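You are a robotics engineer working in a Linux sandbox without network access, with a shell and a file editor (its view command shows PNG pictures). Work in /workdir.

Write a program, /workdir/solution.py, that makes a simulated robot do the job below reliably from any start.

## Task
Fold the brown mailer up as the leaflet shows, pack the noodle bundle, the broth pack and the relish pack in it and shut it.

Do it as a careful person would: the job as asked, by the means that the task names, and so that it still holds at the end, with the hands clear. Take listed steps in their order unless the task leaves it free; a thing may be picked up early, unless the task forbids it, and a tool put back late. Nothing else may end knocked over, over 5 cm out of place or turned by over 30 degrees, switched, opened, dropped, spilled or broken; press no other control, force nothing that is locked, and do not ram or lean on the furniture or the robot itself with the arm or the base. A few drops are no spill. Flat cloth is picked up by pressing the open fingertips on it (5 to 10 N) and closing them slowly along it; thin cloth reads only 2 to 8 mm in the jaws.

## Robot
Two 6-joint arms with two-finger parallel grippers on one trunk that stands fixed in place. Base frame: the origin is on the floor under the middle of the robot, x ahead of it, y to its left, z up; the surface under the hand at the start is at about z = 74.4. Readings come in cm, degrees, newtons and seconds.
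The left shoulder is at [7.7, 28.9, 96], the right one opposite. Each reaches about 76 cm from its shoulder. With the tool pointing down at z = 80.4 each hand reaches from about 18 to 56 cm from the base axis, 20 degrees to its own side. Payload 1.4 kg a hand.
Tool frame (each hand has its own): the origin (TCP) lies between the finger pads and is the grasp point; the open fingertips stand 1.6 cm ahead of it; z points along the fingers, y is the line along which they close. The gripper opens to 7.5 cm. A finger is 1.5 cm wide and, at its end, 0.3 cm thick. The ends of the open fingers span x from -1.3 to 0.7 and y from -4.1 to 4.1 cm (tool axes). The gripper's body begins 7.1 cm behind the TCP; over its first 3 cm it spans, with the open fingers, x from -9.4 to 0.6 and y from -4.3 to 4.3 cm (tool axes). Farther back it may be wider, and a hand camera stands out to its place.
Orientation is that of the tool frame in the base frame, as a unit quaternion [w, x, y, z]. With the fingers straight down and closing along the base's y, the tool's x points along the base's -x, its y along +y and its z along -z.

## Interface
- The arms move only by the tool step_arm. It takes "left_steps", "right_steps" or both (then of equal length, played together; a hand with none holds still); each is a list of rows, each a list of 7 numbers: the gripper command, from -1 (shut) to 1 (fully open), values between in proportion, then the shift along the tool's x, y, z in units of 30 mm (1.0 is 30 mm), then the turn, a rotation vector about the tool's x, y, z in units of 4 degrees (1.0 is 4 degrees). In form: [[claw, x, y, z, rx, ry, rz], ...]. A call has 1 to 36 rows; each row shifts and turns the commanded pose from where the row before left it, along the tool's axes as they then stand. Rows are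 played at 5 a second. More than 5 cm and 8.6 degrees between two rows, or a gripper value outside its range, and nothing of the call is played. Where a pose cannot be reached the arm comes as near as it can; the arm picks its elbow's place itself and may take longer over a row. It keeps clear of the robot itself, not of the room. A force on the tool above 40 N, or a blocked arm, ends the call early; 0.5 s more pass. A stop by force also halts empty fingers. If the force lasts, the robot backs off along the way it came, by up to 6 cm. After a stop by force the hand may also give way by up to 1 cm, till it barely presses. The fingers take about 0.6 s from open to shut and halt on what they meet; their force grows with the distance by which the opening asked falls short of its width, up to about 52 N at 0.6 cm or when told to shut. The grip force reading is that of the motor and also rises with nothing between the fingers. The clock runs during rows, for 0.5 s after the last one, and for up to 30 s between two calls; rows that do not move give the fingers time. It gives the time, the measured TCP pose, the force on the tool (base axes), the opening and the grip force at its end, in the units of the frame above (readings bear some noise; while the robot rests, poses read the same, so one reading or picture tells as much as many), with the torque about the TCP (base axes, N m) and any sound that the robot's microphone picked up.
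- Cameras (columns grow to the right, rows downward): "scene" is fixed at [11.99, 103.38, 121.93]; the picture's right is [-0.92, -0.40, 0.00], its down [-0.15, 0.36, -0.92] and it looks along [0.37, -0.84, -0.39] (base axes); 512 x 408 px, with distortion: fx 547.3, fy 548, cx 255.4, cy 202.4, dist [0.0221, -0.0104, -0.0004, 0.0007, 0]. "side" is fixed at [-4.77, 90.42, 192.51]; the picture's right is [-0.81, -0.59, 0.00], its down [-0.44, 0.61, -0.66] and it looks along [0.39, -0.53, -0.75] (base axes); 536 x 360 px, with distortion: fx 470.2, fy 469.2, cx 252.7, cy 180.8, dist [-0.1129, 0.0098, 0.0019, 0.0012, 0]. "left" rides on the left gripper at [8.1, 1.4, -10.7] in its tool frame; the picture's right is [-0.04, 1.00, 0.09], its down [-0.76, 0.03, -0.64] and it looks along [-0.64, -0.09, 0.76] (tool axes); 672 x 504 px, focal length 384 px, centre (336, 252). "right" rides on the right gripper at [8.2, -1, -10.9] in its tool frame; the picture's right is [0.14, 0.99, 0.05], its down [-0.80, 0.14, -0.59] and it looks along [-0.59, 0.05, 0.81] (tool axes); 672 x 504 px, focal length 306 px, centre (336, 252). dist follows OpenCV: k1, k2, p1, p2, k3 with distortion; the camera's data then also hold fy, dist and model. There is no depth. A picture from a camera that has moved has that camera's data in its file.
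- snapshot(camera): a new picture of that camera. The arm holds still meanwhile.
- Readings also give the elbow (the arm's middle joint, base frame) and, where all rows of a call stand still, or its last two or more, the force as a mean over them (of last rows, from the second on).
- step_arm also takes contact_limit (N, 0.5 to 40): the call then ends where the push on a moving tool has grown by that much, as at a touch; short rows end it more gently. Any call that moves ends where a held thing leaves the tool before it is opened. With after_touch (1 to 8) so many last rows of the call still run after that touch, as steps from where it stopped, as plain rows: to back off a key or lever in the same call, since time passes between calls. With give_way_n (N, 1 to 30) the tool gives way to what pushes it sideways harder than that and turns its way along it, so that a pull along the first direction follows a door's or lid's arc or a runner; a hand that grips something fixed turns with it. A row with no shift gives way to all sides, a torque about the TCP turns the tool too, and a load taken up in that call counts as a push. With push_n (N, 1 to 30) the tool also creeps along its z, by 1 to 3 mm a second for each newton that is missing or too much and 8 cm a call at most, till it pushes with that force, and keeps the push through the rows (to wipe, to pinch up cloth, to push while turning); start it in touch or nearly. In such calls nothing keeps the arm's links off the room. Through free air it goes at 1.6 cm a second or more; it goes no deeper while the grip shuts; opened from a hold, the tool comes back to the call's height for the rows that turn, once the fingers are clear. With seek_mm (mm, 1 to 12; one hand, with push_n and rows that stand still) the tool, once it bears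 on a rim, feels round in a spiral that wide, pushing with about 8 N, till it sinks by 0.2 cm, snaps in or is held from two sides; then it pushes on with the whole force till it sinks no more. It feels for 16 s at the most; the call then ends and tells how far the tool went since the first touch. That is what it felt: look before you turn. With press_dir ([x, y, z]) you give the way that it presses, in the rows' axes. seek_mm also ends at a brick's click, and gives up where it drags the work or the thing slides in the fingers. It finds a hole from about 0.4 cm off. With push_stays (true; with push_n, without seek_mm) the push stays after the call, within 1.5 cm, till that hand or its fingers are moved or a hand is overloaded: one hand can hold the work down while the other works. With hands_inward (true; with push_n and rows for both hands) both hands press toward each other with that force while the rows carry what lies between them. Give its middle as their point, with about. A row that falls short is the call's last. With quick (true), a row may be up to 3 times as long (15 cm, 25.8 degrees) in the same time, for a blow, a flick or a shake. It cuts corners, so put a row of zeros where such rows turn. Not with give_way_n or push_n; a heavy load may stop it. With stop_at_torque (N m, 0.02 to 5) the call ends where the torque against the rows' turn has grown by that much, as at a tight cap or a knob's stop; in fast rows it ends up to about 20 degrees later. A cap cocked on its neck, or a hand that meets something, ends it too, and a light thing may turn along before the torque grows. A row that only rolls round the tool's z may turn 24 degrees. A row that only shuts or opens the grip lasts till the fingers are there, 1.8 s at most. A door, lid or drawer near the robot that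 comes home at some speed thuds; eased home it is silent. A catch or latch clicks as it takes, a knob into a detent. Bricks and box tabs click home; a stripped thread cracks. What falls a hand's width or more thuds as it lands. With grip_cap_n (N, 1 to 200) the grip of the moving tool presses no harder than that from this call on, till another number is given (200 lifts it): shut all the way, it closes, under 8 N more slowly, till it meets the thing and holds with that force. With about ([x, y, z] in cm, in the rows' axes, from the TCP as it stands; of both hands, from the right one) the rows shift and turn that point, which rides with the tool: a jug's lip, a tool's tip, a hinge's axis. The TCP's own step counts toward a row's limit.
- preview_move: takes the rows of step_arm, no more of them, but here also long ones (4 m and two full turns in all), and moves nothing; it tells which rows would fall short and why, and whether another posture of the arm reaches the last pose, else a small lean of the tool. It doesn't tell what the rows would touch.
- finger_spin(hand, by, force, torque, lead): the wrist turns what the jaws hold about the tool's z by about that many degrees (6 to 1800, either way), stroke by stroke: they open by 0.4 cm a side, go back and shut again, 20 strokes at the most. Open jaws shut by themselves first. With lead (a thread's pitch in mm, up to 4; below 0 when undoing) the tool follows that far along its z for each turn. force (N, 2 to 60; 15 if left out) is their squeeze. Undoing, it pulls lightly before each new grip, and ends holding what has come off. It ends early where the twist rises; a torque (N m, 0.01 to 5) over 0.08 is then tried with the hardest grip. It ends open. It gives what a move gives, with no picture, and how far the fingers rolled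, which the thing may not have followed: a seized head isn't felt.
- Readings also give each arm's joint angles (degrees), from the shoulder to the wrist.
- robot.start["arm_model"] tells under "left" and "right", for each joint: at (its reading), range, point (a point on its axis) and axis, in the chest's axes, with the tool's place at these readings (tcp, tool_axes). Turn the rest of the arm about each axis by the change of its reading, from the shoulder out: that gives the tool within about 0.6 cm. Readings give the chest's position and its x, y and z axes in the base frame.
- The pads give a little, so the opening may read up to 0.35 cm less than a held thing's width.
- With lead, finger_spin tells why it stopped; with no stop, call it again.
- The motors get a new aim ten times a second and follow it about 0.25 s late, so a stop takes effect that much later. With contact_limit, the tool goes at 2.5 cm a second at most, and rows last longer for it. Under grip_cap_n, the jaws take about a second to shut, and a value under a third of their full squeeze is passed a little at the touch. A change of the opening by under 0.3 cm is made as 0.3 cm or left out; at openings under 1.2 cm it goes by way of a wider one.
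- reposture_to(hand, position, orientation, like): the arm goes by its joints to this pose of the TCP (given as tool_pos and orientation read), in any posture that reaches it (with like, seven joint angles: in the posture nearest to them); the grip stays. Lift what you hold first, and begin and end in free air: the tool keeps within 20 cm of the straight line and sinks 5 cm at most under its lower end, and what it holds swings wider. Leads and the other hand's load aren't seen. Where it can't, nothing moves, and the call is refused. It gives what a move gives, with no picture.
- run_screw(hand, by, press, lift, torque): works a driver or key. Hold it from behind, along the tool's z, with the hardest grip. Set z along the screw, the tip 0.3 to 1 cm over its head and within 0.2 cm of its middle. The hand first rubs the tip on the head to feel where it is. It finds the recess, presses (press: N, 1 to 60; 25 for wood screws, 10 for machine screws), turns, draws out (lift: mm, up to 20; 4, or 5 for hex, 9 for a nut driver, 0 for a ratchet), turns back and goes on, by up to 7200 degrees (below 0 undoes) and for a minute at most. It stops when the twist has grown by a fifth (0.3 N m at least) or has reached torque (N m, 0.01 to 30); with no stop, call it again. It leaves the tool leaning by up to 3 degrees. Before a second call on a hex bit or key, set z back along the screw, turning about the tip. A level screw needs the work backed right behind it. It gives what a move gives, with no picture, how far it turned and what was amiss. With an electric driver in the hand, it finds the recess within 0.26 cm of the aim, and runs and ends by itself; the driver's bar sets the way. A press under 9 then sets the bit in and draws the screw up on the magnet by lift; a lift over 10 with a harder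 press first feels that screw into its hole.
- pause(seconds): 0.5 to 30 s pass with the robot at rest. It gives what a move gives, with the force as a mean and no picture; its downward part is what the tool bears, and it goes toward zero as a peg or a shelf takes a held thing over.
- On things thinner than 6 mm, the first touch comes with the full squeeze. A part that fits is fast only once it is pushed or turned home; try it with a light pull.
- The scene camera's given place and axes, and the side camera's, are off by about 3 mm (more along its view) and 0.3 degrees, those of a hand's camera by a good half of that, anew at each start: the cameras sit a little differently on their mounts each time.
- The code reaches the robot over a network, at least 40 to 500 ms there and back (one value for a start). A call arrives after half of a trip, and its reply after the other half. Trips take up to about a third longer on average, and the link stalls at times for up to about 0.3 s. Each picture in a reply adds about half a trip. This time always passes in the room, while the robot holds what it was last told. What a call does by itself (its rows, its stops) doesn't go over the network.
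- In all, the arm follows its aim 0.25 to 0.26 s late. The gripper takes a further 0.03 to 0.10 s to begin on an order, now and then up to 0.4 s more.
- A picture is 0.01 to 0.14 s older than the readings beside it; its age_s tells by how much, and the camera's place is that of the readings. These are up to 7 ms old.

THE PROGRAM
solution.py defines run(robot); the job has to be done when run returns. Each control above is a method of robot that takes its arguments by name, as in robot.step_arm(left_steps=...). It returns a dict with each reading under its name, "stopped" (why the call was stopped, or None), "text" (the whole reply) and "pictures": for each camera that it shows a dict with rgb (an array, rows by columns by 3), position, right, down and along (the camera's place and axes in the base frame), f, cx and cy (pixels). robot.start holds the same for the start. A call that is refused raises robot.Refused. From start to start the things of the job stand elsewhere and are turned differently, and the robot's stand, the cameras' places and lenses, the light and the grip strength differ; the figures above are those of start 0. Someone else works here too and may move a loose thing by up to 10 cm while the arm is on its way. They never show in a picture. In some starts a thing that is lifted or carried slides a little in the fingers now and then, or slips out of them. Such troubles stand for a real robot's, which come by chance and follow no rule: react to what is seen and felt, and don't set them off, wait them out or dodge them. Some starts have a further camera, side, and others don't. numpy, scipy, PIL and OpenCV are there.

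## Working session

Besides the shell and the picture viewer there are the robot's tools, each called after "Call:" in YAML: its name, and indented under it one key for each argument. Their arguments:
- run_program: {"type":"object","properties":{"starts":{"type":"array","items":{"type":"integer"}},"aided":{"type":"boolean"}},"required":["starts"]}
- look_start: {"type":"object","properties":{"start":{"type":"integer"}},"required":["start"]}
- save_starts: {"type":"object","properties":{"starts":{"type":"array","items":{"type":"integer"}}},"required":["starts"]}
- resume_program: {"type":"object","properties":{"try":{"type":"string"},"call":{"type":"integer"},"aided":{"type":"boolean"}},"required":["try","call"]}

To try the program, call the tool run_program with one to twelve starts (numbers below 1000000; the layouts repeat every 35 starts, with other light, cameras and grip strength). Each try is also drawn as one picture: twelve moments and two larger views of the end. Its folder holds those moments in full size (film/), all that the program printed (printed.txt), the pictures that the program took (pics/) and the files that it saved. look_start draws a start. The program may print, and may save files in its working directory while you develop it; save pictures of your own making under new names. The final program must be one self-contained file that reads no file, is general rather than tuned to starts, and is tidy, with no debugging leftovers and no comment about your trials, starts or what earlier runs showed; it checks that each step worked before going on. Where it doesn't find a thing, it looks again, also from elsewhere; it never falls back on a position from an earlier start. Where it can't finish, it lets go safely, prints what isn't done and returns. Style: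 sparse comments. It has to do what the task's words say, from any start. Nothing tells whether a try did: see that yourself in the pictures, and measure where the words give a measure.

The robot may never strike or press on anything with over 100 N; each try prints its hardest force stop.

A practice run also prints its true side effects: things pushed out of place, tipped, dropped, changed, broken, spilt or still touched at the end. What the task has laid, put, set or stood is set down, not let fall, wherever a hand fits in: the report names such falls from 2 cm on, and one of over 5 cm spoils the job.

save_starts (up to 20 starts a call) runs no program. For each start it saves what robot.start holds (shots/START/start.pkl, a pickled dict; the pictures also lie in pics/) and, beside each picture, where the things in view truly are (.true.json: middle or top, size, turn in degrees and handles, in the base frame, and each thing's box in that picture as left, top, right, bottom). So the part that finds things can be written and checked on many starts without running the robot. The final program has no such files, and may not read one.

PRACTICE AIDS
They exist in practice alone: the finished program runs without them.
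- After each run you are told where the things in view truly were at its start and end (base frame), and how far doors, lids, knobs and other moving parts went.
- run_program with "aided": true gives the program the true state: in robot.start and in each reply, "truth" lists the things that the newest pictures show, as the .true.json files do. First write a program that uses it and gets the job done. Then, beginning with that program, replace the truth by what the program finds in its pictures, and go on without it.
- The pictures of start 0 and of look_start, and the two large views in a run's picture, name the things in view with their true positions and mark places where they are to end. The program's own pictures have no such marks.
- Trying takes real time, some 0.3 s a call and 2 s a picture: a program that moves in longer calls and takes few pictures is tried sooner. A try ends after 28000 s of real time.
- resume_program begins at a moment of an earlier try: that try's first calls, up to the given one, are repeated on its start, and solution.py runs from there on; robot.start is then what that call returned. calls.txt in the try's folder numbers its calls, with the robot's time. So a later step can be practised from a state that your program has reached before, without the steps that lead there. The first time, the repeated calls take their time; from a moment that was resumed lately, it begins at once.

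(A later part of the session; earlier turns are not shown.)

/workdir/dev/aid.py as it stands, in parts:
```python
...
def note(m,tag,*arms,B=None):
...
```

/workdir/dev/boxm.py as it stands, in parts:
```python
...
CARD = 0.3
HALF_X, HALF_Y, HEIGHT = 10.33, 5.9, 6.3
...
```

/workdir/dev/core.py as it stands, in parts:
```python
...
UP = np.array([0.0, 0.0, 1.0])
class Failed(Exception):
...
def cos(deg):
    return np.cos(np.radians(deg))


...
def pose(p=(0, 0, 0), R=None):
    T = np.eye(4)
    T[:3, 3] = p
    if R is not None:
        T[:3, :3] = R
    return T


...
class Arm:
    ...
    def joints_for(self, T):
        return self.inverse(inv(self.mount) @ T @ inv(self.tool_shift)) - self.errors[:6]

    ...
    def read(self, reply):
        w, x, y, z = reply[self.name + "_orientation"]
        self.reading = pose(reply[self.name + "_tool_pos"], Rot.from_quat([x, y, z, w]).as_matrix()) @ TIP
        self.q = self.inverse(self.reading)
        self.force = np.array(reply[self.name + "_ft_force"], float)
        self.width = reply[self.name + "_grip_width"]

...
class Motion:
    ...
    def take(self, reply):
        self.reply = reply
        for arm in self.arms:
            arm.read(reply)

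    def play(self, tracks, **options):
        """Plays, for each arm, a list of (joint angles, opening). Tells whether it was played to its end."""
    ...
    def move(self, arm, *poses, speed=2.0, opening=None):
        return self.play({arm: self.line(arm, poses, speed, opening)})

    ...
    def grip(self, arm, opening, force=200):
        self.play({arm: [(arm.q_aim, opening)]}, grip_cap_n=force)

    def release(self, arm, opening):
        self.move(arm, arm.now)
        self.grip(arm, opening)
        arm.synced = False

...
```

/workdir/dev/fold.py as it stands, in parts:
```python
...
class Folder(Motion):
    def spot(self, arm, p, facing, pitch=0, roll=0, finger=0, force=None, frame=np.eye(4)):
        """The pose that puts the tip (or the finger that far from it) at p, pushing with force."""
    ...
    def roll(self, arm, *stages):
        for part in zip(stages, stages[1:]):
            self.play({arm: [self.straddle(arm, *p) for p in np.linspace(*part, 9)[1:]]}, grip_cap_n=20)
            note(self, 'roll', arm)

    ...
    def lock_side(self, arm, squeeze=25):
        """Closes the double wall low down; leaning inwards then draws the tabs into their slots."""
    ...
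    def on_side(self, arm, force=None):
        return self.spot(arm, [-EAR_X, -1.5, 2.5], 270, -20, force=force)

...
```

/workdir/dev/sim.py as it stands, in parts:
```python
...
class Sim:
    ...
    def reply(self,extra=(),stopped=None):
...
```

```bash
cd /workdir/dev && cat boxm.py fold.py
```

```text
# ---------------------------------------------------------------- the mailer
# Its frame lies on the counter under the middle of the base: x to the right, y towards the lid.

CARD = 0.3
HALF_X, HALF_Y, HEIGHT = 10.33, 5.9, 6.3
EAR_X, WING_X, LID_Y, TUCK_Y = 10.0, 9.22, 12.23, 23.75
TOP_X, INNER_X, EDGE_X = 16.63, 17.31, 23.45


def mirrored(half):
    return half + [(-x, y) for x, y in half[::-1]]


def cut_panels():
    """name: (parent, point on the crease, axis of the crease, outline on the flat blank)"""
    panels = {
        "base": (None, None, None, mirrored([(HALF_X, -HALF_Y), (HALF_X, HALF_Y)])),
        "front": ("base", (0, -HALF_Y), (-1, 0), mirrored([(EAR_X, -12.2), (EAR_X, -HALF_Y)])),
        "back": ("base", (0, HALF_Y), (1, 0), mirrored([(EAR_X, HALF_Y), (EAR_X, LID_Y)])),
        "lid": ("back", (0, LID_Y), (1, 0), mirrored([(WING_X, LID_Y), (WING_X, TUCK_Y)])),
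        "tuck": ("lid", (0, TUCK_Y), (1, 0), mirrored([(8.77, TUCK_Y), (8.75, 27.6), (8.1, 28.8), (6.95, 29.4)])),
    }
    ear = [(EAR_X, 6.2), (15.2, 6.2), (15.5, 6.5), (15.5, 10.42), (13.0, 11.83), (EAR_X, 12.02)]
    wing = [(WING_X, 12.6), (10.13, 12.67), (11.44, 13.3), (12.98, 14.8), (14.6, 17.28), (14.6, 21.15), (WING_X, 23.08)]
    sides = {
        "front ear": ("front", EAR_X, [(x, -y) for x, y in ear[::-1]]),
        "back ear": ("back", EAR_X, ear),
        "wing": ("lid", WING_X, wing),
        "outer": ("base", HALF_X, [(HALF_X, -6.06), (TOP_X, -6.06), (TOP_X, 6.06), (HALF_X, 6.06)]),
        "top": ("outer", TOP_X, [(TOP_X, -5.67), (INNER_X, -5.64), (INNER_X, 5.64), (TOP_X, 5.67)]),
        "inner": ("top", INNER_X, [(INNER_X, -5.64), (EDGE_X, -5.35), (EDGE_X, 5.35), (INNER_X, 5.64)]),
    }
    for side, s in (("left ", -1), ("right ", 1)):
        for name, (parent, x, outline) in sides.items():
            parent = side + parent if parent in sides else parent
            panels[side + name] = (parent, (s * x, 0), (0, -s), [(s * u, v) for u, v in outline[::s]])
    return panels


PANELS = cut_panels()


def panel_frames(B, folds):
    frames = {"base": B}
    for name, (parent, point, axis, _) in PANELS.items():
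        if parent:
            frames[name] = frames[parent] @ turn(folds.get(name, 0) * np.r_[axis, 0], np.r_[point, CARD / 2])
    return frames


# ---------------------------------------------------------------- folding
# Poses are written for the left hand in the mailer's frame; the right hand takes their mirror images.

FLEX = 45.0  # N per cm by which the links bend, unseen by the motors
GRIP_X, GRIP_PITCH = -6.3, -22


def overfold(rest):
    """How far a crease has to be bent to spring back to this angle."""
    return 11 + rest / 0.63


def moment(length, angle):
    """What it takes, in N cm, to bend a crease of this length on to this angle."""
    return 1.35 * length * np.radians(min(angle, 7 + 0.38 * angle))


def around(hinge, angle, r, off):
    """(outward, up) of a point r along a panel folded by angle, and off its outer face."""
    return hinge + r * cos(angle) + off * sin(angle), CARD / 2 + r * sin(angle) - off * cos(angle)


class Folder(Motion):
    def spot(self, arm, p, facing, pitch=0, roll=0, finger=0, force=None, frame=np.eye(4)):
        """The pose that puts the tip (or the finger that far from it) at p, pushing with force."""
        T = frame @ hand(p, facing, pitch, roll) @ pose([0, -finger, 0])
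        T = self.B @ np.diag([arm.side, 1, 1, 1]) @ T @ np.diag([1, arm.side, 1, 1])
        if force is None:
            return T
        force = self.B[:3, :3] @ np.multiply(force, [arm.side, 1, 1])
        return arm.loaded(pose(force / FLEX) @ T, force, (0, finger * arm.side, 0))

    def where(self, arm, finger=0):
        return apply(inv(self.B) @ arm.now, (0, finger * arm.side, 0)) * [arm.side, 1, 1]

    def other(self, arm):
        return self.right if arm is self.left else self.left

    def park(self, *arms):
        self.play({arm: self.sweep(arm, hand([32, 30 * arm.side, 90], 180)) for arm in arms})

    def rise(self, arm, by=10):
        self.move(arm, arm.now, pose(by * UP) @ arm.now)

    def hop(self, arm, T, opening=None, height=8.5):
        """Goes to T by a way that lies above the walls."""
        A, B = (pose(max(0, self.B[2, 3] + height - P[2, 3]) * UP) @ P for P in (arm.aim, T))
        if A[2, 3] > arm.aim[2, 3] + 0.5:
            self.move(arm, A)
        self.swing(arm, B, opening)
        if B[2, 3] > T[2, 3] + 0.5:
            self.move(arm, T)

    def hold(self, arm, x, y, *stance, force=20):
        self.swing(arm, self.spot(arm, [x, y, 9], *stance[:2]), 0)
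        self.move(arm, self.spot(arm, [x, y, 3], *stance[:2]), self.spot(arm, [x, y, 0.8], *stance))
        self.move(arm, self.spot(arm, [x, y, 0.5], *stance, force=-force * UP), speed=1)

    def easy(self, arm, p):
        """The tip at p, leaning towards the shoulder as far as the distance calls for."""
        d = p - arm.root
        return hand(p, np.degrees(np.arctan2(d[1], d[0])) + 180, -np.clip(1.2 * (np.hypot(*d[:2]) - 28), 0, 45))

    def slide_blank(self, goal):
        """One stroke: a finger of each hand presses on the flat blank and takes it along."""
        middle = pose([0, 7, 0])
        way = [blend(self.B @ middle, goal @ middle, t) @ inv(middle) for t in np.linspace(0, 1, 21)]
        pairs = [[(-13.5, 0), (13.5, 0)], [(-12.7, -9), (11.7, 19)], [(-11.7, 19), (12.7, -9)], [(3, -9), (-3, 26.5)]]
        pairs = [np.c_[pair[::order], [CARD, CARD]] for pair in pairs for order in (1, -1)]
        pair = max(pairs, key=lambda pair: unit(-np.diff(apply(way[10], pair), axis=0)[0])[1])
        paths = {arm: np.array([apply(B, point) for B in way]) for arm, point in zip(self.arms, pair)}

        def pressing(arm, p, drag=0):
            return arm.joints_for(arm.loaded(self.easy(arm, p), drag - 12 * UP)), 0

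        self.play({arm: self.sweep(arm, self.easy(arm, path[0] + 5 * UP), 0) for arm, path in paths.items()})
        self.play({arm: self.line(arm, [self.easy(arm, path[0])], 1.2) + [pressing(arm, path[0])] for arm, path in paths.items()})
        drags = {arm: [6 * unit(v) for v in np.gradient(path, axis=0)] for arm, path in paths.items()}
        self.play({arm: [pressing(arm, *step) for step in zip(path, drags[arm])] for arm, path in paths.items()})
        note(self, 'slid', *self.arms)
        self.play({arm: self.line(arm, [pose(-0.5 * UP) @ arm.now, pose(6 * UP) @ arm.now]) for arm in self.arms})
        self.look('slid')

    def pinch_up(self, arm, edge, facing, pitch, inner, lift, squeeze=10):
        """Catches a flat flap's edge with one finger while the other bears down behind its crease, and rocks it up."""
        inward = inner * np.array([sin(facing), -cos(facing), 0])
        level, tilt = 0.5 * abs(sin(pitch)), 2.3
        for attempt in range(5):
            p = np.r_[edge, level] - 0.25 * inward

            def above(z):
                return self.spot(arm, p + z * UP, facing, pitch, inner * -tilt, -3.75 * inner)

            self.swing(arm, above(3.5), 7.5)
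            self.move(arm, above(0.6))
            self.settle(arm, above(0.6), 0.08, 4)
            self.move(arm, above(-0.2))
            self.move(arm, self.spot(arm, p + 6.15 * (inward + sin(tilt) * UP), facing, pitch, inner * -tilt, 2.4 * inner,
                                     3 * inward - 28 * UP), speed=0.8)
            self.grip(arm, 0, squeeze)
            note(self, 'squeeze', arm)
            if arm.width > 5.3:
                break
            tilt += 1
            self.rise(arm, 2)
            self.grip(arm, 7.5)
            self.look()
        else:
            raise Failed("no flap's edge could be caught")
        width = arm.width
        pivot = p + 7.35 * inward + CARD * UP

        def rocked(angle, opening, force=26, shift=0):
            T = self.spot(arm, pivot + shift, facing, pitch, inner * angle, inner * opening / 2, force * (0.1 * inward - UP))
            return arm.joints_for(T)

        self.play({arm: [(rocked(angle, width), 0) for angle in np.linspace(-1, lift, 14)]})
        self.wait(1)
        note(self, 'rocked', arm)
        self.play({arm: [(arm.q_aim + t * (rocked(lift, 7.4, 12) - arm.q_aim), 7.4) for t in np.linspace(0.2, 1, 5)]})
        self.move(arm, pose(0.7 * UP) @ arm.now, above(5))
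        self.look('pinched')

    def on_front(self, arm, wall=90, base=0, force=None):
        """The hand on the front wall, when that and the base stand at these angles to the counter."""
        y, z = around(-HALF_Y, base, 2 * HALF_Y, 0)
        return self.spot(arm, [GRIP_X, 0, 0.6], 180, GRIP_PITCH, force=force, frame=pose([0, -y, z]) @ turn([90 - wall, 0, 0]))

    def grab_front(self, arm):
        def closing(opening, z=0.0, force=None):
            p = np.array([GRIP_X, -5.5, 0.5 + z]) + (1 - opening / 7.5) * np.array([0, -0.25, 0.8])
            return self.spot(arm, p, 180, GRIP_PITCH, 0, opening / 2, force)

        self.swing(arm, closing(7.5, 5), 7.5)
        self.move(arm, closing(7.5, 0.3))
        self.play({arm: [(arm.joints_for(closing(w, 0, -min(10, 2.5 * w) * UP)), w) for w in np.linspace(7.5, 0, 16)]}, grip_cap_n=200)
        self.move(arm, arm.now)
        self.look()
        self.grip(arm, 1.8)
        self.move(arm, self.on_front(arm, force=-5 * UP))
        self.grip(arm, 0)
        self.look('closed')
        note(self, 'closed', arm)

    def tow(self, arm, goal):
        """Draws the mailer, held by its front wall, over the counter."""
        self.move(arm, self.on_front(arm))
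        self.B = goal
        self.move(arm, self.on_front(arm), speed=1)
        self.settle(arm, self.on_front(arm), 0.3, 2)
        self.look('towed')

    def front_wall(self, arm):
        self.pinch_up(arm, (-4, -12.2), 180, -10, 1, 28)
        self.pinch_up(arm, (-4, -12.3), 180, -10, 1, 48, 7)
        self.grab_front(arm)

    def back_wall(self, arm, over=143):
        """Turns the base up and over the back wall, which stays on the counter."""
        holder = self.other(arm)

        def arc(a, ahead=0.0, down=0.0):
            return self.on_front(arm, max(a - 10, 90 - a / 4), a, np.array([0, ahead, -down]))

        def lifting(a):
            force = (moment(20, a) + 18) / (2 * HALF_Y)
            return arc(a, force * sin(a), np.interp(a, [80, 108], [0, 6]) - force * cos(a))

        self.tow(arm, self.place(arm, 31.2, -4, -73))
        self.hold(holder, -7, 11.2, 180, -24, 17, force=22)
        self.move(arm, *map(lifting, np.linspace(5, 80, 15)))
        note(self, 'up', arm, holder)
        self.move(arm, *map(lifting, np.linspace(84, 108, 8)))
        note(self, 'up', arm, holder)
        self.move(holder, holder.now, self.spot(holder, [-11, 14.5, 2], 188, -15), self.spot(holder, [-20, 14, 6], 215, -15),
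                  self.spot(holder, [-24, 10, 14], 230, -25))
        note(self, 'left', arm)
        self.play({holder: self.sweep(holder, hand([32, 30 * holder.side, 90], 180)),
                   arm: self.line(arm, [arc(a, np.interp(a, [108, 125], [3, 0]), 8) for a in np.linspace(108, 120, 10)])})
        note(self, 'beyond', arm)
        self.B = self.place(arm, 32, -2, -48)
        self.move(arm, arc(125, 0, 7), speed=1)
        note(self, 'turned', arm)
        for a in np.linspace(125, over, 4)[1:]:
            self.move(arm, arc(a, 0, 6), speed=0.5)
            note(self, 'to %.0f' % a, arm)
        self.wait(8)
        note(self, 'over', arm)
        self.move(arm, *map(arc, np.linspace(over, 85, 12)))
        note(self, 'back', arm)
        self.B = self.place(arm, 38, -4, -70)
        self.move(arm, *map(arc, np.linspace(60, 5, 12)), arc(0, 0, 5), speed=1.2)
        self.look('back')

    def place(self, arm, x, y, yaw):
        return flat_pose(x, arm.side * y, self.B[2, 3], arm.side * (yaw + 90) - 90)

    def crease_front(self, arm, over=160):
        """Bends the front wall so far in that it springs back to upright."""
        holder = self.other(arm)

        def arc(a, up=0):
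            y, z = around(HALF_Y, a, 5.2, 0.5)
            return self.spot(arm, [-5.5, -y, z + up], 180, GRIP_PITCH, np.interp(a, [50, 110], [-18, 0]))

        self.hold(holder, -4.5, 2.5, 180, -40, 0)
        self.release(arm, 3)
        self.move(arm, self.on_front(arm, 75), self.spot(arm, [GRIP_X, -9, 7.5], 180, GRIP_PITCH, -20))
        self.move(arm, self.spot(arm, [-5.5, -12.5, 6], 180, GRIP_PITCH, -18), arc(40), opening=0)
        note(self, 'behind', arm)
        self.follow(arm, arc, 40, over, most=12, stride=2.5, force=1)
        self.wait(6)
        note(self, 'over', arm, holder)
        self.move(arm, *map(arc, np.linspace(over, 70, 10)), arc(70, 4), speed=1)
        self.rise(holder, 8)
        self.look('creased')

    def ear(self, arm, end, over=155):
        """end is -1 for the front ear, 1 for the back one."""
        name = "back" if end > 0 else "front"
        wall = panel_frames(np.eye(4), self.folds)[name]

        def arc(a, out=0, up=0):
            x, z = around(EAR_X, a, np.interp(a, [0, 60], [4.7, 4.2]), 0.55)
            height = np.interp(a, [10, 70], [3.3, 1.3]) if end > 0 else 2
            pitch = np.interp(a, [30, 90], [-54, -40]) if end > 0 else -40
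            roll = np.interp(a, [0, 45], [0, -20]) if end > 0 else np.interp(a, [30, 140], [-10, 20])
            return self.spot(arm, apply(wall, [-x - out, end * (HALF_Y + height), z]) + up * UP, 180, pitch, roll)

        self.hop(arm, arc(-14, 4), 0)
        self.move(arm, arc(-14))
        note(self, 'behind', arm)
        self.follow(arm, arc, -14, 80, most=5)
        note(self, 'half', arm)
        self.follow(arm, arc, 80, over, most=6, force=1.5)
        self.wait(2)
        note(self, 'over', arm)
        self.move(arm, *map(arc, np.linspace(over, 60, 6)), arc(60, 5, 2))
        self.look('ear')

    def take_front(self, arm):
        self.hop(arm, self.on_front(arm), 3.5)
        self.grip(arm, 0)
        self.look('held')

    def leave_front(self, arm):
        self.release(arm, 2.5)
        self.move(arm, pose(7.5 * UP) @ self.on_front(arm))

    def aside(self, arm):
        self.swing(arm, self.spot(arm, [-19, -3, 10], 180, -30))

    def ears(self, arm):
        self.take_front(self.other(arm))
        self.ear(arm, -1)
        self.ear(arm, 1)

    def all_ears(self, arm):
        self.aside(arm)
        self.ears(arm)
        self.leave_front(self.other(arm))
        self.aside(self.other(arm))
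        self.ears(self.other(arm))

    def prop_back(self, arm):
        """Holds the back wall upright by its ear."""
        def on_ear(angle, up=0.0, force=None):
            wall = pose([0, HALF_Y, CARD / 2]) @ turn([angle - 90, 0, 0])
            return self.spot(arm, [-EAR_X, -3.7 - up / 2, 3.3 + up], 270, -47, force=force, frame=wall)

        self.leave_front(arm)
        self.look()
        angle = self.folds["back"]
        self.swing(arm, self.spot(arm, [-12, -4, 9], 270, -30), 5)
        self.move(arm, on_ear(angle, 4), on_ear(angle))
        self.grip(arm, 0)
        note(self, 'ear held', arm)
        self.move(arm, *[on_ear(a, force=-4 * UP) for a in np.linspace(angle, 90, 6)], speed=1)
        note(self, 'propped', arm)

    def straddle(self, arm, outer, roll):
        """One finger outside the side wall, the other on its inner half, which is rolled over this far."""
        def heading_(a):
            return np.array([-cos(a), 0, sin(a)])

        top = np.array([-HALF_X, -1.5, CARD / 2]) + HEIGHT * heading_(outer)
        low = top - 3.3 * heading_(outer) + CARD / 2 * heading_(outer - 90)
        high = top + 0.68 * heading_(outer + roll / 2) + 3.3 * heading_(outer + roll) + CARD / 2 * heading_(outer + roll - 90)
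        span = high - low
        opening = min(7.5, np.linalg.norm(span) * np.interp(outer, [20, 55], [0, 1]))
        lean = min(np.interp(outer, [45, 80], [58, 68]), np.degrees(np.arctan2(span[2], span[0])))
        force = np.interp(roll, [60, 120], [2, 0]) * heading_(outer + roll + 90) - np.interp(roll, [60, 120], [0, 2]) * UP
        high[2] = max(high[2], 1.2)
        return arm.joints_for(self.spot(arm, high, 270, -20, lean, -opening / 2, force)), opening

    def roll(self, arm, *stages):
        for part in zip(stages, stages[1:]):
            self.play({arm: [self.straddle(arm, *p) for p in np.linspace(*part, 9)[1:]]}, grip_cap_n=20)
            note(self, 'roll', arm)

    def raise_side(self, arm, on_box):
        holder = self.other(arm)

        def rod(x, z):
            return self.spot(arm, [x, -1.5, z], 270, -20, 58)

        self.hop(arm, rod(-26, 4), 0)
        self.move(holder, self.B @ turn([-15, 0, 0], [0, HALF_Y, 0]) @ inv(self.B) @ on_box(holder))
        self.move(arm, rod(-25.3, 0.6))
        self.settle(arm, rod(-25.3, 0.6), 0.2)
        self.move(arm, rod(-22, 0.6), speed=1)
        note(self, 'under', arm)
        self.move(holder, on_box(holder, force=-6 * UP))
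        self.move(arm, arm.true_pose(self.straddle(arm, 5, 40)[0]), speed=1)
        self.roll(arm, (5, 40), (45, 35), (90, 55))

    def lock_side(self, arm, squeeze=25):
        """Closes the double wall low down; leaning inwards then draws the tabs into their slots."""
        def closing(x, z, lean, down):
            opening = x / cos(lean) if lean > 0 else x * cos(lean) + (z - HEIGHT) * sin(lean)
            T = self.spot(arm, [x - HALF_X - CARD / 2, -1.5, z], 270, -20, lean, -opening / 2, -down * UP)
            return arm.joints_for(T), opening

        def go(*stages):
            self.play({arm: [closing(*p) for part in zip(stages, stages[1:]) for p in np.linspace(*part, 9)[1:]]},
                      grip_cap_n=squeeze)
            note(self, 'closing', arm)

        self.roll(arm, (90, 55), (90, 115))
        go((3.7, 5.6, 32, 2), (3.7, 3.4, 12, 3), (2.9, 1.9, 3, 2))
        go((2.9, 1.9, 3, 2), (1.25, 1.9, 0, 0))
        self.grip(arm, 0, squeeze)
        note(self, 'shut', arm)
        self.play({arm: [(closing(1, 1.5, lean, 3 - lean / 4)[0], 0) for lean in np.linspace(0, -14, 8)]}, grip_cap_n=10)
        note(self, 'leant', arm)
        self.release(arm, 4.5)
        note(self, 'open', arm)
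        self.move(arm, self.on_side(arm), pose(6 * UP) @ self.on_side(arm))
        self.look('side')

    def on_side(self, arm, force=None):
        return self.spot(arm, [-EAR_X, -1.5, 2.5], 270, -20, force=force)

    def side_walls(self, arm):
        holder = self.other(arm)
        self.raise_side(arm, self.on_front)
        self.prop_back(holder)
        self.lock_side(arm)
        self.second_side(holder)

    def second_side(self, arm):
        holder = self.other(arm)
        self.release(arm, 3)
        self.move(arm, self.spot(arm, [-10.5, -2, 8.5], 270, -35))
        self.aside(arm)
        self.look()
        self.take_front(holder)
        self.raise_side(arm, self.on_front)
        self.lock_side(arm)
```

```bash
cd /workdir/dev && cat aid.py t1.py x.py mk.sh last.sh d.sh cfg.txt; tail -5 ../runs/039_start7/calls.txt
```

```text
import pickle, sys, os
sys.path.insert(0,'/workdir/dev')
np.set_printoptions(precision=2,suppress=True,linewidth=200)
SHORT={'front wall':'F','back wall':'B','left front ear':'LFe','right front ear':'RFe','left back ear':'LBe','right back ear':'RBe','left outer wall':'Lo','left wall top':'Lt','left inner wall':'Li','right outer wall':'Ro','right wall top':'Rt','right inner wall':'Ri','lid':'lid','tuck flap':'tuck','left lid wing':'Lw','right lid wing':'Rw'}
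def tdict(r): return {t['name']:t for t in r.get('truth',[])}
def tangles(r):
    d=tdict(r); A={v:d['brown mailer '+k]['now'] for k,v in SHORT.items() if 'brown mailer '+k in d}
    for k in ('left back ear','right back ear'):
        if 'B' not in A and 'brown mailer '+k in d and 'brown mailer' in d and d['brown mailer']['tilt']<2:
            a=np.array(d['brown mailer '+k]['axis']); a=a*np.sign(a[2]); y=d['brown mailer']['yaw']; A['B']=np.degrees(np.arctan2(a[2],a[1]*cos(y)-a[0]*sin(y)))
    return A
def tbox(r):
    d=tdict(r); m=d['brown mailer']; yaw=m['yaw']; c=np.array(m['centre'],float)
    A=[0j];B=[complex(*c[:2])]
    for k,v in {'left outer wall':-10.33,'right outer wall':10.33,'front wall':-5.9j,'back wall':5.93j}.items():
        if 'brown mailer '+k in d: A.append(v);B.append(complex(*d['brown mailer '+k]['pivot'][:2]))
    A=np.array(A);B=np.array(B)
    if len(A)>3:
        yaw+=np.clip(wrap(np.degrees(np.angle(((B-B.mean())*np.conj(A-A.mean())).sum()))-yaw),-.5,.5)
    if not m['tilt']: c[2]=(c[2]+sum(m['foot_top_z']))/3
    return flat_pose(c[0],c[1],c[2]-.15,yaw)
KNOWN=('clock','left_','right_','chest','left joints allow','right joints allow')
SAID={}
def note(m,tag,*arms,B=None):
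    r=m.reply; s=f"{tag} t{r['clock']:.0f}"
    if 'truth' in r and 'brown mailer' in tdict(r):
        b=tdict(r)['brown mailer']; s+=f" box{b['centre']}{b['yaw']:.0f}/{b['tilt']} ".replace(', ',',')+' '.join(f'{k}{v:.0f}' for k,v in tangles(r).items() if abs(v-SAID.get(k,0))>=.8 and not SAID.update({k:v}))
        if B is None: B=m.B if b['tilt']>8 else tbox(r)
    for a in arms:
        s+=f" |{a.name[0]} {(inv(B)@a.now)[:3,3].round(1)} F{(B[:3,:3].T@a.force).round().astype(int)}"+(f" w{a.width:.2f}/{r[a.name+'_grasp_force']:.0f}" if a.width-a.opening>.1 else '')
    extra=[l for l in r['text'].split('\n') if not l.startswith(KNOWN)]
    print(' '.join(s.split()),*sorted(m.__dict__.pop('touched',[])))
    if 'touch' in r: m.robot.shot(tag)
_take=Motion.take
def take(self,r):
    _take(self,r); self.touched=self.__dict__.get('touched',set())|set(r.get('touch',[]))
    extra=[l for l in r['text'].split('\n') if not l.startswith(KNOWN)]
    self.touched|={'!'+e.replace('ARMS CLOSE ','').split(' at ')[0].replace(' ','_') for e in extra if e[:4] in ('ARMS','PLAT')}; extra=[e for e in extra if e[:4] not in ('ARMS','PLAT')]
    if extra or r['stopped']: print('  !!',round(r['clock']),*extra)
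    if 'sim' not in sys.modules and hasattr(self.left,'q_aim'):
        with open('state.pkl','ab') as f: pickle.dump((skey(r),{a.name:dict(q_aim=a.q_aim,opening=a.opening,errors=a.errors) for a in self.arms},{k:v for k,v in r.items() if k!='pictures'},getattr(self,'kept',None)),f)
Motion.take=take
def skey(r): return tuple(r['left_tool_pos'])+tuple(r['right_tool_pos'])+(r['clock'],)
def states(path):
    with open(path,'rb') as f:
        while f.peek(1): yield pickle.load(f)
def resume(robot,name,cls=Motion):
    m=cls(robot); k=np.array(skey(robot.start)); s=min(states(f'/workdir/runs/{name}/state.pkl'),key=lambda s:np.abs(k-s[0]).sum()); print('resumed',np.abs(k-s[0]).sum())
    for a in m.arms: a.__dict__.update(s[1][a.name]); a.set_errors(a.errors)
    m.kept=s[3]
    return m
def begin(robot,s=0,cls=Motion):
    m=cls(robot); C=pickle.load(open('/workdir/dev/cal.pkl','rb'))
    for a in m.arms: a.set_errors(C[s,a.name])
    m.play({a:m.sweep(a,hand([32,30*a.side,90],180),0) for a in m.arms})
    return m
def easy(a,p):
    d=p-a.root; r=np.hypot(*d[:2]); return hand(p,np.degrees(np.arctan2(d[1],d[0]))+180,-np.clip((r-25)*1.2,0,45))
def twist(m,B2):
    B=tbox(m.reply); M=blend(B,B2,.5); P={a:apply(inv(M),apply(M,[0,1,0])+[0,11*a.side,0]) for a in m.arms}
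    g=lambda a,B,z: easy(a,apply(B,P[a]+[0,0,z]))
    m.play({a:m.sweep(a,g(a,B,4),0) for a in m.arms})
    m.play({a:m.line(a,[g(a,B,.3),a.loaded(g(a,B,.3),-5*UP)],1) for a in m.arms})
    m.play({a:[(a.joints_for(a.loaded(g(a,blend(B,B2,t),.3),-5*UP)),0) for t in np.linspace(0,1,20)] for a in m.arms})
    m.play({a:m.line(a,[g(a,B2,4)],1) for a in m.arms}); note(m,'turned')
    m.play({a:m.sweep(a,hand([32,30*a.side,90],180),0) for a in m.arms})
if 'sim' not in sys.modules:
    import builtins
    def print(*a,**k):
        with open('log.txt','a') as f: builtins.print(*a,**k,file=f)
def _take_front(self,arm):
    self.swing(arm,pose(9*UP)@self.on_front(arm),4); self.move(arm,self.on_front(arm)); self.grip(arm,0)
Folder.tf=_take_front
TN={'front':'front wall','back':'back wall','lid':'lid','tuck':'tuck flap'}
for s_ in ('left ','right '): TN.update({s_+'front ear':s_+'front ear',s_+'back ear':s_+'back ear',s_+'wing':s_+'lid wing',s_+'outer':s_+'outer wall',s_+'top':s_+'wall top',s_+'inner':s_+'inner wall'})
Folder.tw=lambda self,arm,*p: self.tow(arm,self.place(arm,*p))
def _look(self,tag='look'):
    self.B=tbox(self.reply); note(self,tag); d=tdict(self.reply)
    self.folds={**self.__dict__.get('folds',{'back':69}),**{n:d['brown mailer '+t]['now'] for n,t in TN.items() if 'brown mailer '+t in d}}; self.folds['back']=tangles(self.reply).get('B',self.folds['back'])
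Folder.look=_look
def run(robot):
    cfg=open('/workdir/dev/cfg.txt').read().split('\n') if 'sim' not in sys.modules else ['7',os.environ['ST']]
    m=resume(robot,cfg[0],Folder) if '_' in cfg[0] else begin(robot,int(cfg[0]),Folder); m.look()
    try:
        for s in cfg[1].split(): eval('m.'+s+('' if ')' in s else '()'),{**globals(),**dict(m=m,L=m.left,R=m.right)})
    except Failed as e: print('FAILED',e)
def _x(self,arm):
    def at(lean,z=1.5,down=0): return self.spot(arm,[-9.8,-1.5,z],270,-20,lean,force=-down*UP)
    self.release(arm,3.2); self.move(arm,pose(self.B[:3,0]*.6*arm.side)@at(6)); note(self,'set',arm)
    for f in (15,25,35,200):
        self.grip(arm,0,f); note(self,f'f{f}',arm)
        if arm.width<1.2: break
    if arm.width>1.2:
        for lean in (14,-8,10,0):
            self.move(arm,at(lean),speed=.6); note(self,f'lean{lean}',arm)
            if arm.width<1.2: break
    self.grip(arm,0,6); note(self,'light',arm)
    self.move(arm,at(0,1,10)); note(self,'down',arm)
    self.release(arm,1.4); note(self,'1.4',arm)
    self.grip(arm,4); note(self,'4',arm)
Folder.x=_x
#!/bin/bash
cd /workdir/dev; cat "$@" > ../solution.py
#!/bin/bash
d=$(ls -d /workdir/runs/*start${1:-*} | tail -1); echo $d; sed -E 's/,7[345]\.[0-9]\]/]/' $d/log.txt
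#!/bin/bash
# d.sh "stages" "extra Sim args"
./mk.sh core.py boxm.py fold.py aid.py t1.py
ST="$1" python3 -c "
from sim import *
W=dict(front=87,back=87,lid=0); E={**W,**{s+e+' ear':86 for s in ('left ','right ') for e in ('front','back')}}; S={**E,**{s+e:(90,52) if ' ' not in e else 90 for s in ('left ','right ') for e in ('outer','top','inner','front ear','back ear')},'front':89,'back':(89,70)}
Sim.views=${VW:-[(-.5,-1,.7)]}
go(Sim(**{**dict(box=(37.5,10,74.4,-90),errors=cal(7)),**dict($2)}),sel=slice(${SL:-None}),cols=${CO:-5})" | cut -c1-${WD:-200} | sed -E 's/,7[345]\.[0-9]\]/]/'
038_start7
x(R)182 355.2 s step_arm
183 356.6 s step_arm
184 358.1 s step_arm
185 359.4 s step_arm
186 360.7 s step_arm
```

```bash
cd /workdir/dev && cat rs.py flat.py; cat ../runs/038_start7/log.txt ../runs/039_start7/log.txt; cat lg.py tr.py
```

```text
"""reach search: best box pose for a set of left/right hand poses given in the box frame (right ones mirrored)"""
exec(open('core.py').read()+open('boxm.py').read()+open('fold.py').read())
from sim import spheres
np.set_printoptions(precision=0,suppress=True,linewidth=200)
L,R=Arm('left',1),Arm('right',-1)
def S(p,facing,pitch=0,roll=0,finger=0,frame=np.eye(4)): return frame@hand(p,facing,pitch,roll)@pose([0,-finger,0])
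def mg(a,B,T):
    T=B@np.diag([a.side,1,1,1])@T@np.diag([1,a.side,1,1]); q=a.joints_for(T); m=np.minimum(q-LIMITS[:,0],LIMITS[:,1]-q)
    w=apply(T,-WRIST_TO_TIP); 
    pl=(np.linalg.norm([max(0,w[0]-14),max(0,abs(w[2]-86.8)-2.5)])-7.7)*4
    w=apply(T,[9.5,0,-13.5]); cm=(np.linalg.norm([max(0,w[0]-14),max(0,abs(w[2]-86.8)-2.5)])-2)*8
    return np.r_[m,1.5*pl,cm],q
def best(Ls,Rs=(),xs=range(30,54,3),ys=range(-24,25,4),yaws=range(-150,-29,10),n=4):
    out=[]
    for x in xs:
        for y in ys:
            for yaw in yaws:
                B=flat_pose(x,y,74.4,yaw); w=99;k=None
                for a,Ts in ((L,Ls),(R,Rs)):
                    for i,T in enumerate(Ts):
                        m=mg(a,B,T)[0]
                        if m.min()<w: w,k=m.min(),f'{a.name[0]}{i}J{m.argmin()+1}'
                        if w<-15: break
                    if w<-15: break
                out.append((round(w),x,y,yaw,k))
    return sorted(out,reverse=True)[:n]
def show(Ls,Rs,b):
    B=flat_pose(b[0],b[1],74.4,b[2]); s=''
    for a,Ts in ((L,Ls),(R,Rs)):
        for T in Ts: m,q=mg(a,B,T); s+=f' {m.min():.0f}/J{m.argmin()+1}'
        s+=' |'
    for U in Rs:
        for T in Ls:
            (n,p,r),(n2,p2,r2)=spheres(L,mg(L,B,T)[1],1),spheres(R,mg(R,B,U)[1],1); s+=f' {(np.linalg.norm(p[:,None]-p2,axis=2)-r[:,None]-r2).min():.0f}'
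    return s
from base0 import *
from tr import *
from scipy.ndimage import map_coordinates
from scipy.optimize import least_squares
HALF=np.array([(1.05,-12.15),(10.1,-12.15),(10.15,-11.95),(13.3,-11.75),(15.6,-10.3),(15.6,-6.5),(15.3,-6.1),(15.3,-5.9),(16.65,-5.9),(16.7,-5.6),(23.5,-5.2),(23.5,-4.2),(23.5,4.2),(23.5,5.2),(16.7,5.6),(16.65,5.9),(15.3,5.9),(15.3,6.1),(15.6,6.5),(15.6,10.3),(13.3,11.75),(10.15,11.95),(10.2,12.5),(11.5,13.2),(13,14.9),(14.6,17.3),(14.6,21.1),(9.3,23),(9.2,23.7),(8.8,23.8),(8.7,27.6),(8.1,28.9),(6.7,29.5)])
def samples(H,step=.5):
    P=[];N=[];I=[]
    for s in (1,-1):
        Q=np.vstack([H,[0,H[-1,1]]])
        for i,(a,b) in enumerate(zip(Q[:-1],Q[1:])):
            L=np.linalg.norm(b-a)
            if L<.9: continue
            for t in np.linspace(.3/L,1-.3/L,max(2,int(L/step))):
                p=a+t*(b-a)
                if p[0]>23.3 and 1.6<abs(p[1])<4.4: continue
                P.append([s*p[0],p[1],.15]);N.append([s*(b-a)[1]/L,-(b-a)[0]/L,0]);I.append((i,t))
    return np.array(P),np.array(N),np.array(I)
def cam(c): 
    R=np.c_[c['right'],c['down'],c['along']]; u,_,v=np.linalg.svd(R); return np.array(c['position'],float),u@v
def proj(c,p,R,P):
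    X=(P-p)@R; return X[:,:2]/np.maximum(X[:,2:],1e-3)*c['f']+[c['cx']-.5,c['cy']-.5]
def fit(c,p,R,H=HALF,ranges=(45,30,20,12,8,5,3,3)):
    im=cv2.GaussianBlur(c['rgb'].astype('f4'),(0,0),.8)
    P0,N,I=samples(H)
    for k,rg in enumerate(ranges):
        P=P0.copy()
        U=proj(c,p,R,P); T=proj(c,p,R,P+.05*np.cross([0,0,1],N))-U; T/=np.linalg.norm(T,axis=1,keepdims=True)+1e-9
        n=np.c_[T[:,1],-T[:,0]]; n*=np.sign(((proj(c,p,R,P+.05*N)-U)*n).sum(1))[:,None]
        t=np.arange(-rg-5,rg+5.01,.5); G=U[:,None]+t[None,:,None]*n[:,None]
        S=cv2.remap(im,G[...,0].astype('f4'),G[...,1].astype('f4'),cv2.INTER_LINEAR,borderValue=0)
        br=np.log((S[...,0]+8)/(S[...,2]+8)); d=S[...,0]-S[...,2]; lum=S.mean(2)
        g=(d[:,9:-11]-d[:,11:-9]); ok=(br[:,:-20]-br[:,20:]>.2)&(lum[:,20:]>.3*lum[:,:-20])&(lum[:,20:]>35)
        sc=g*ok*(1-.5*np.abs(t[10:-10])/rg); j=sc.argmax(1); a=np.arange(len(j)); good=(sc[a,j]>3)&(j>0)&(j<g.shape[1]-1)&(((P-p)@R)[:,2]>3)
        j=np.clip(j,1,g.shape[1]-2); den=g[a,j-1]-2*g[a,j]+g[a,j+1]
        off=t[10:-10][j]+.5*np.clip(.5*(g[a,j-1]-g[a,j+1])/np.minimum(den,-1e-3),-1,1); E=U+off[:,None]*n
        if good.sum()<30: return None
        def res(x): return np.r_[((proj(c,p+x[:3],Rot.from_rotvec(x[3:]).as_matrix()@R,P[good])-E[good])*n[good]).sum(1),x[:3]*(rg if k<3 else .1)]
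        o=least_squares(res,np.zeros(6),loss='cauchy',f_scale=rg/6); x=o.x
        p=p+x[:3];R=Rot.from_rotvec(x[3:]).as_matrix()@R
    ray=np.c_[(E-[c['cx']-.5,c['cy']-.5])/c['f'],np.ones(len(E))]@R.T; W=p+ray*((.15-p[2])/ray[:,2:])
    return dict(p=p,R=R,rms=np.median(np.abs(o.fun)),n=good.sum(),W=W[good],I=I[good],N=N[good],d=((W-P)*N).sum(1)[good],J=o.jac,E=E[good])
def boxpose(d):
    m=d['brown mailer']; a=np.radians(m['yaw']); c=np.array(m['centre'],float)
    Z={'left inner wall':(-20.41,0),'right inner wall':(20.41,0),'left wall top':(-16.99,0),'right wall top':(16.99,0),'left outer wall':(-13.5,0),'right outer wall':(13.5,0),'front wall':(0,-9.03),'back wall':(0,9.07),'left front ear':(-12.62,-8.92),'right front ear':(12.62,-8.92),'left back ear':(-12.62,8.92),'right back ear':(12.62,8.92)}
    A=[0j];B=[complex(*c[:2])]
    for k,v in Z.items():
        if 'brown mailer '+k in d: A.append(complex(*v));B.append(complex(*d['brown mailer '+k]['centre'][:2]))
    A=np.array(A);B=np.array(B)
    if len(A)>2:
        a=np.angle(((B-B.mean())*np.conj(A-A.mean())).sum()); z=B.mean()-A.mean()*np.exp(1j*a); c[:2]=z.real,z.imag
    c[2]=(c[2]+sum(m['foot_top_z']))/3
    return c,Rot.from_rotvec([0,0,a]).as_matrix()
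if __name__=='__main__':
    F=[]
    for s in range(35):
        st=start(s); b,B=boxpose(truth(s))
        for h in SIGN:
            c=st['pictures'][h]; p,R=cam(c); o=fit(c,B.T@(p-b),B.T@R)
            if o and o['n']>120:
                dR=B@o['R']@R.T; t=pose(st,h)[0]
                if s<12: print(s,h,o['n'],round(o['rms'],2),'dtcp',b+B@o['p']+dR@(t-p)-t,'drot',np.degrees(Rot.from_matrix(dR).as_rotvec()))
                if o['rms']<.8: F.append((c,o))
    H=HALF.copy()
    for it in range(6):
        I=np.vstack([o['I'] for c,o in F]); d=np.hstack([o['d'] for c,o in F]); N=np.vstack([o['N']*np.c_[np.sign(o['W'][:,0]),np.ones((o['n'],2))] for c,o in F])[:,:2]
        i=I[:,0].astype(int); t=I[:,1:]
        def res(x):
            D=x.reshape(-1,2); D=np.vstack([D,[0,D[-1,1]]]); return np.r_[((D[i]*(1-t)+D[i+1]*t)*N).sum(1)-d,x*.5]
        H=H+least_squares(res,np.zeros(H.size),loss='soft_l1',f_scale=.05).x.reshape(-1,2)
        F=[(c,fit(c,o['p'],o['R'],H,(4,4,4,3,3))) for c,o in F]; print(len(F),np.mean([o['rms'] for c,o in F]))
    print(H.round(2).tolist()); np.save('H.npy',H)
resumed 0.08000000000000451
look t322 box[40.7,4.0,75.0]-91/0 F90 LFe86 RFe93 LBe84 RBe96 Ro90 Rt44 Ri12 B71
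look t326 box[40.7,4.3,75.0]-91/0 Ri10
ear held t334 box[40.7,4.4,75.0]-91/0 LBe91 Rt43 Ri9 |l [-9.9 3.5 4.8] F[0 0 2] w0.20/55
propped t337 box[40.8,4.6,75.0]-92/0 RFe92 RBe91 Rt42 B89 |l [-9.7 2. 3.7] F[0 0 8] w0.20/55
roll t340 box[40.8,4.6,75.0]-92/0 Rt99 Ri12 |r [ 9. -1.4 4.3] F[ 1 -1 3]
closing t344 box[40.8,4.6,75.0]-92/0 F88 RFe91 RBe90 Ri58 |r [ 9.2 -1.4 2. ] F[1 0 1]
closing t346 box[40.8,4.6,75.0]-92/0 RFe90 Ro89 Rt94 Ri68 |r [ 9.4 -1.4 2.1] F[1 0 1] w2.32/23
shut t348 box[40.8,4.6,75.0]-92/0 |r [ 9.4 -1.4 2.1] F[1 1 0] w2.32/23
leant t350 box[40.9,4.6,75.0]-91/0 RFe94 RBe93 Ro90 Rt80 Ri86 |r [ 9.7 -1.5 1.8] F[ 3 -3 8] w2.66/11
open t353 box[40.9,4.6,75.0]-91/0 RFe89 RBe89 Ro88 Ri77 |r [ 9.6 -1.4 1.9] F[-1 1 0]
side t354 box[41.0,4.6,75.0]-91/0 Ro58 Rt60 Ri48
look t364 box[41.0,4.6,75.0]-91/0 LFe85 B81
held t371 box[41.3,4.7,75.0]-91/0 F89 B78 Ro41 Rt57 Ri46
under t382 box[41.4,5.0,76.4]-91/14 B76 |l [-22.2 -1.5 0.4] F[-2 1 1]
roll t388 box[41.5,4.7,75.0]-91/0 LFe87 LBe84 Lo54 Lt7 Li6 |l [-17. -1.8 6.4] F[-2 1 0]
roll t390 box[41.5,4.7,75.0]-91/0 LFe90 LBe93 Lo90 Lt38 Li12 |l [-9.5 -1.4 5.8] F[-3 1 1]
roll t393 box[41.5,4.7,75.0]-91/0 LBe99 Lt62 Li36 |l [-8.4 -1.2 5.1] F[-2 -1 4]
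closing t397 box[41.5,4.7,75.0]-91/0 LBe89 Lo89 Lt41 Li105 |l [-8.7 -1.1 3.2] F[-1 -2 10] w3.01/7
closing t400 box[41.5,4.7,75.0]-91/0 Li112 B77 |l [-9.1 -1. 3.2] F[-1 -3 5] w2.48/22
shut t401 box[41.5,4.7,75.0]-91/0 Lt42 Li114 |l [-9.1 -1.1 3.2] F[-1 -5 8] w2.23/23
leant t404 box[41.5,4.7,75.0]-91/0 Lt51 B80 |l [-9.6 -1.1 2.8] F[-1 -2 12] w2.39/13
open t407 box[41.5,4.7,75.0]-91/0 Lt49 Li103 |l [-9.5 -1. 3. ] F[1 0 1]
side t409 box[41.5,4.7,75.0]-91/0 LFe87 LBe84 Lo59 Lt34 Li72
look t419 box[40.9,2.6,75.0]-84/0 LFe86 Lo50 Lt32 Li67 Ro40 Rt45 Ri35 B78
resumed 0.04000000000001336
look t344 box[40.8,4.6,75.0]-92/0 F88 B90 LFe86 RFe91 LBe91 RBe90 Ro90 Rt99 Ri58
set t347 box[40.8,4.6,75.0]-92/0 Ri56 |r [ 9.1 -1.2 1.8] F[-1 1 2]
f15 t349 box[40.8,4.6,75.0]-92/0 RFe90 Ro89 Rt98 Ri63 |r [ 9.3 -1.4 1.8] F[ 2 -2 4] w2.54/14
f25 t350 box[40.8,4.6,75.0]-92/0 Rt97 Ri65 |r [ 9.3 -1.4 1.8] F[ 2 -2 4] w2.47/26
f35 t352 box[40.8,4.6,75.0]-92/0 Rt96 Ri66 |r [ 9.3 -1.4 1.8] F[ 3 -1 5] w2.43/31
f200 t354 box[40.9,4.6,75.0]-92/0 Ro90 Rt71 Ri109 |r [10.1 -1.4 1.7] F[-4 3 0] w0.92/56
light t355 box[40.8,4.6,75.0]-92/0 |r [10.1 -1.4 1.7] F[0 0 0] w0.97/9
  !! 357 heard: click, click
down t357 box[40.8,4.6,75.0]-92/0 Rt81 Ri99 |r [10.2 -1.6 0.7] F[0 0 8] w0.94/8
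1.4 t359 box[40.8,4.6,75.0]-92/0 Ri98 |r [10.2 -1.5 0.7] F[0 0 0]
4 t361 box[40.8,4.6,75.0]-92/0 |r [10.2 -1.6 0.7] F[0 1 0]
exec(open('/workdir/dev/core.py').read()+open('/workdir/dev/aid.py').read().split("if 'sim' not in sys.modules:\n    import builtins")[0])
import glob
def run_(n): return list(states(glob.glob(f'/workdir/runs/{n:03d}_*/state.pkl')[0]))
import json,glob,pickle
def truth(s):
    d={}
    for f in sorted(glob.glob(f'/workdir/shots/{s}/pics/*.true.json')):
        for t in json.load(open(f))['things']:
            t=dict(t); t.pop('box',None); d[t['name']]=t
    return d
def start(s): return pickle.load(open(f'/workdir/shots/{s}/start.pkl','rb'))
```

```bash
cd /workdir/dev && python3 - <<'E'
s=open('fold.py').read()
a=s.index("    def lock_side("); b=s.index("    def on_side(")
s=s[:a]+'''    def lock_side(self, arm):
        """Closes the double wall low down, then draws its tabs down into their slots."""
        def closing(x, z, lean, down):
            opening = x / cos(lean)
            T = self.spot(arm, [x - HALF_X - CARD / 2, -1.5, z], 270, -20, lean, -opening / 2, -down * UP)
            return arm.joints_for(T), opening

        def at(x, z, lean, down=0):
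            return self.spot(arm, [x, -1.5, z], 270, -20, lean, force=-down * UP)

        self.roll(arm, (90, 55), (90, 115))
        stages = (3.7, 5.6, 32, 2), (3.7, 3.4, 12, 3), (2.9, 1.9, 3, 2)
        self.play({arm: [closing(*p) for part in zip(stages, stages[1:]) for p in np.linspace(*part, 9)[1:]]}, grip_cap_n=25)
        note(self, 'closing', arm)
        self.heard = ""
        for _ in range(3):
            self.release(arm, 3.2)
            self.move(arm, at(-9.2, 1.5, 6))
            self.grip(arm, 0)
            note(self, 'shut', arm)
            for lean in (14, -8, 10, -14, 6):
                if arm.width > 1.2:
                    self.move(arm, at(-9.8, 1.5, lean), speed=0.6)
                    note(self, 'rocked', arm)
            self.grip(arm, 0, 6)
            self.move(arm, at(-9.8, 1, 0, 10))
            note(self, 'down', arm)
            if "click" in self.heard:
                break
        else:
            raise Failed("a side wall's tabs did not click home")
        self.release(arm, 3)
        self.move(arm, self.on_side(arm), pose(6 * UP) @ self.on_side(arm))
        self.look('side')

'''+s[b:]
open('fold.py','w').write(s)
s=open('core.py').read()
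s=s.replace("""        self.reply = reply
        for arm in self.arms:""","""        self.reply = reply
        self.heard += " ".join(re.findall(r"heard:.*", reply["text"]))
        for arm in self.arms:""")
open('core.py','w').write(s)
E
cat > x.py <<'E'
def _x(self,arm):
    self.move(arm, self.on_side(arm), pose(6 * UP) @ self.on_side(arm))
    self.look('side')
Folder.x=_x
E
printf '039_start7\nx(R) second_side(L)' > cfg.txt; ./mk.sh core.py boxm.py fold.py aid.py t1.py x.py
```

```text
(no output)
```

Call:
resume_program:
  try: "039_start7"
  call: 186
  aided: true

```text
start 7: the program ran to its end; ended at 421 s after 32 calls; force stops 0; side effects: kit box front is still touched; picture: runs/040_start7/film.png
truly, at the start (base frame, cm): brown mailer middle [38.1, 10.5, 75.0], turned -102.0 degrees; noodle bundle middle [30.3, -18.6, 75.7], turned -50.0 degrees; brown mailer inside top [38.5, 10.4, 75.1], turned -102.0 degrees; broth pack middle [52.0, 48.5, 75.6], turned 17.0 degrees; relish pack middle [38.9, -39.1, 75.6], turned -151.0 degrees; brown mailer right inner wall middle [33.7, -9.5, 75.0], turned to 0.0 degrees (shut 90.0, open 0.0); brown mailer right wall top middle [34.5, -6.1, 75.0], turned to 0.0 degrees (shut 90.0, open 0.0); brown mailer right outer wall middle [35.2, -2.7, 75.0], turned to -0.0 degrees (shut 90.0, open 0.0); brown mailer right front ear middle [26.7, 0.0, 75.0], turned to -0.0 degrees (shut 90.0, open 0.0); brown mailer right back ear middle [44.1, -3.8, 75.0], turned to 0.0 degrees (shut 90.0, open 0.0); brown mailer front wall middle [29.3, 12.4, 75.0], turned to 0.0 degrees (shut 90.0, open 0.0); brown mailer left front ear middle [32.1, 24.7, 75.0], turned to -0.0 degrees (shut 90.0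, open 0.0); brown mailer left outer wall middle [41.0, 23.6, 75.0], turned to -0.0 degrees (shut 90.0, open 0.0); brown mailer right lid wing middle [53.2, -4.7, 75.0], turned to 0.0 degrees (shut 90.0, open 0.0); brown mailer left wall top middle [41.7, 27.0, 75.0], turned to 0.0 degrees (shut 90.0, open 0.0); brown mailer back wall middle [47.0, 8.5, 75.0], turned to -0.0 degrees (shut 90.0, open 0.0)
truly, at the end (base frame, cm): brown mailer middle [41.6, 4.4, 75.0], turned -93.0 degrees; noodle bundle middle [28.2, -20.1, 75.7], turned -70.0 degrees; broth pack middle [52.0, 48.5, 75.6], turned 17.0 degrees; relish pack middle [38.9, -39.1, 75.6], turned -151.0 degrees; brown mailer left wall top middle [42.1, 14.4, 81.3], turned to 82.0 degrees (shut 90.0, open 0.0); brown mailer front wall middle [35.7, 4.7, 78.1], turned to 89.3 degrees (shut 90.0, open 0.0); brown mailer left front ear middle [38.8, 14.5, 78.0], turned to 89.5 degrees (shut 90.0, open 0.0); brown mailer right inner wall middle [41.1, -5.3, 78.3], turned to 97.9 degrees (shut 90.0, open 0.0); brown mailer right outer wall middle [41.1, -6.0, 78.2], turned to 89.6 degrees (shut 90.0, open 0.0); brown mailer left inner wall middle [42.1, 14.0, 78.3], turned to 97.3 degrees (shut 90.0, open 0.0); brown mailer left outer wall middle [42.1, 14.7, 78.2], turned to 89.6 degrees (shut 90.0, open 0.0); brown mailer right wall top middle [41.1, -5.7, 81.3], turned to 81.4 degrees (shut 90.0, open 0.0); brown mailer left back ear middle [45.4, 14.2, 78.0], turned to 89.5 degrees (shut 90.0, open 0.0); brown mailer left lid wing middle [48.2, 15.6, 87.1], turned to 0.5 degrees (shut 90.0, open 0.0); brown mailer back wall middle [47.5, 4.1, 78.1], turned to 89.2 degrees (shut 90.0, open 0.0); brown mailer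 lid middle [47.6, 4.1, 87.0], turned to 0.2 degrees (shut 90.0, open 0.0)
truly, parts that move: brown mailer right inner wall turns from 90 (shut) to 0 (open) degrees: 0 at the start, 0 to 109.4 on the way, 97.9 at the end; brown mailer right wall top turns from 90 (shut) to 0 (open) degrees: 0 at the start, 0 to 99.1 on the way, 81.4 at the end; brown mailer right outer wall turns from 90 (shut) to 0 (open) degrees: -0 at the start, -0 to 90.3 on the way, 89.6 at the end; brown mailer right front ear turns from 90 (shut) to 0 (open) degrees: -0 at the start, -0 to 91.1 on the way, 89.5 at the end; brown mailer right back ear turns from 90 (shut) to 0 (open) degrees: 0 at the start, 0 to 0 on the way, 0 at the end; brown mailer front wall turns from 90 (shut) to 0 (open) degrees: 0 at the start, 0 to 91 on the way, 89.3 at the end; brown mailer left front ear turns from 90 (shut) to 0 (open) degrees: -0 at the start, -0 to 90.1 on the way, 89.5 at the end; brown mailer left outer wall turns from 90 (shut) to 0 (open) degrees: -0 at the start, -0 to 90.4 on the way, 89.6 at the end
```

```bash
cd /workdir/dev && ./last.sh
```

```text
/workdir/runs/040_start7
resumed 0.08999999999998742
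look t361 box[40.8,4.6]-92/0 F88 B89 LFe86 RFe90 LBe92 Ro90 Rt81 Ri98
side t362 box[40.8,4.6]-92/0
look t371 box[40.8,4.6]-92/0
held t378 box[41.2,4.5]-93/0 LBe84
under t388 box[41.3,4.9,76.5]-92/14 F90 |l [-22.1 -1.5 0.4] F[-1 0 0]
roll t394 box[41.5,4.6]-93/0 LFe87 LBe87 Lo55 Lt7 Li6 |l [-16.8 -2. 6.4] F[-2 0 0]
roll t396 box[41.5,4.6]-93/0 LFe90 LBe90 Lo90 Lt40 Li12 |l [-9.3 -1.4 5.7] F[-4 0 -1]
roll t399 box[41.5,4.6]-93/0 Lt99 Li11 |l [-8.6 -1.6 4.3] F[ 0 -1 2]
closing t403 box[41.5,4.6]-93/0 Li56 |l [-8.8 -1.8 2. ] F[-1 -1 2]
shut t408 box[41.5,4.5]-93/0 Lo89 Lt87 Li79 |l [-9.2 -1.7 1.8] F[-3 -1 5] w2.02/48
rocked t410 box[41.6,4.6]-92/1 Lt71 Li104 |l [-9.8 -1.7 1.8] F[7 0 9] w1.40/52
  !! 413 heard: click, click
rocked t413 box[41.7,4.7]-93/1 Lo90 Lt81 Li100 |l [-9.7 -1.8 1.9] F[-7 -2 4] w0.94/55
down t416 box[41.6,4.4]-93/0 Lt82 Li99 |l [-9.9 -2.4 0.1] F[0 1 7] w0.88/30
side t421 box[41.6,4.4]-93/0 Lo90 Li97
```

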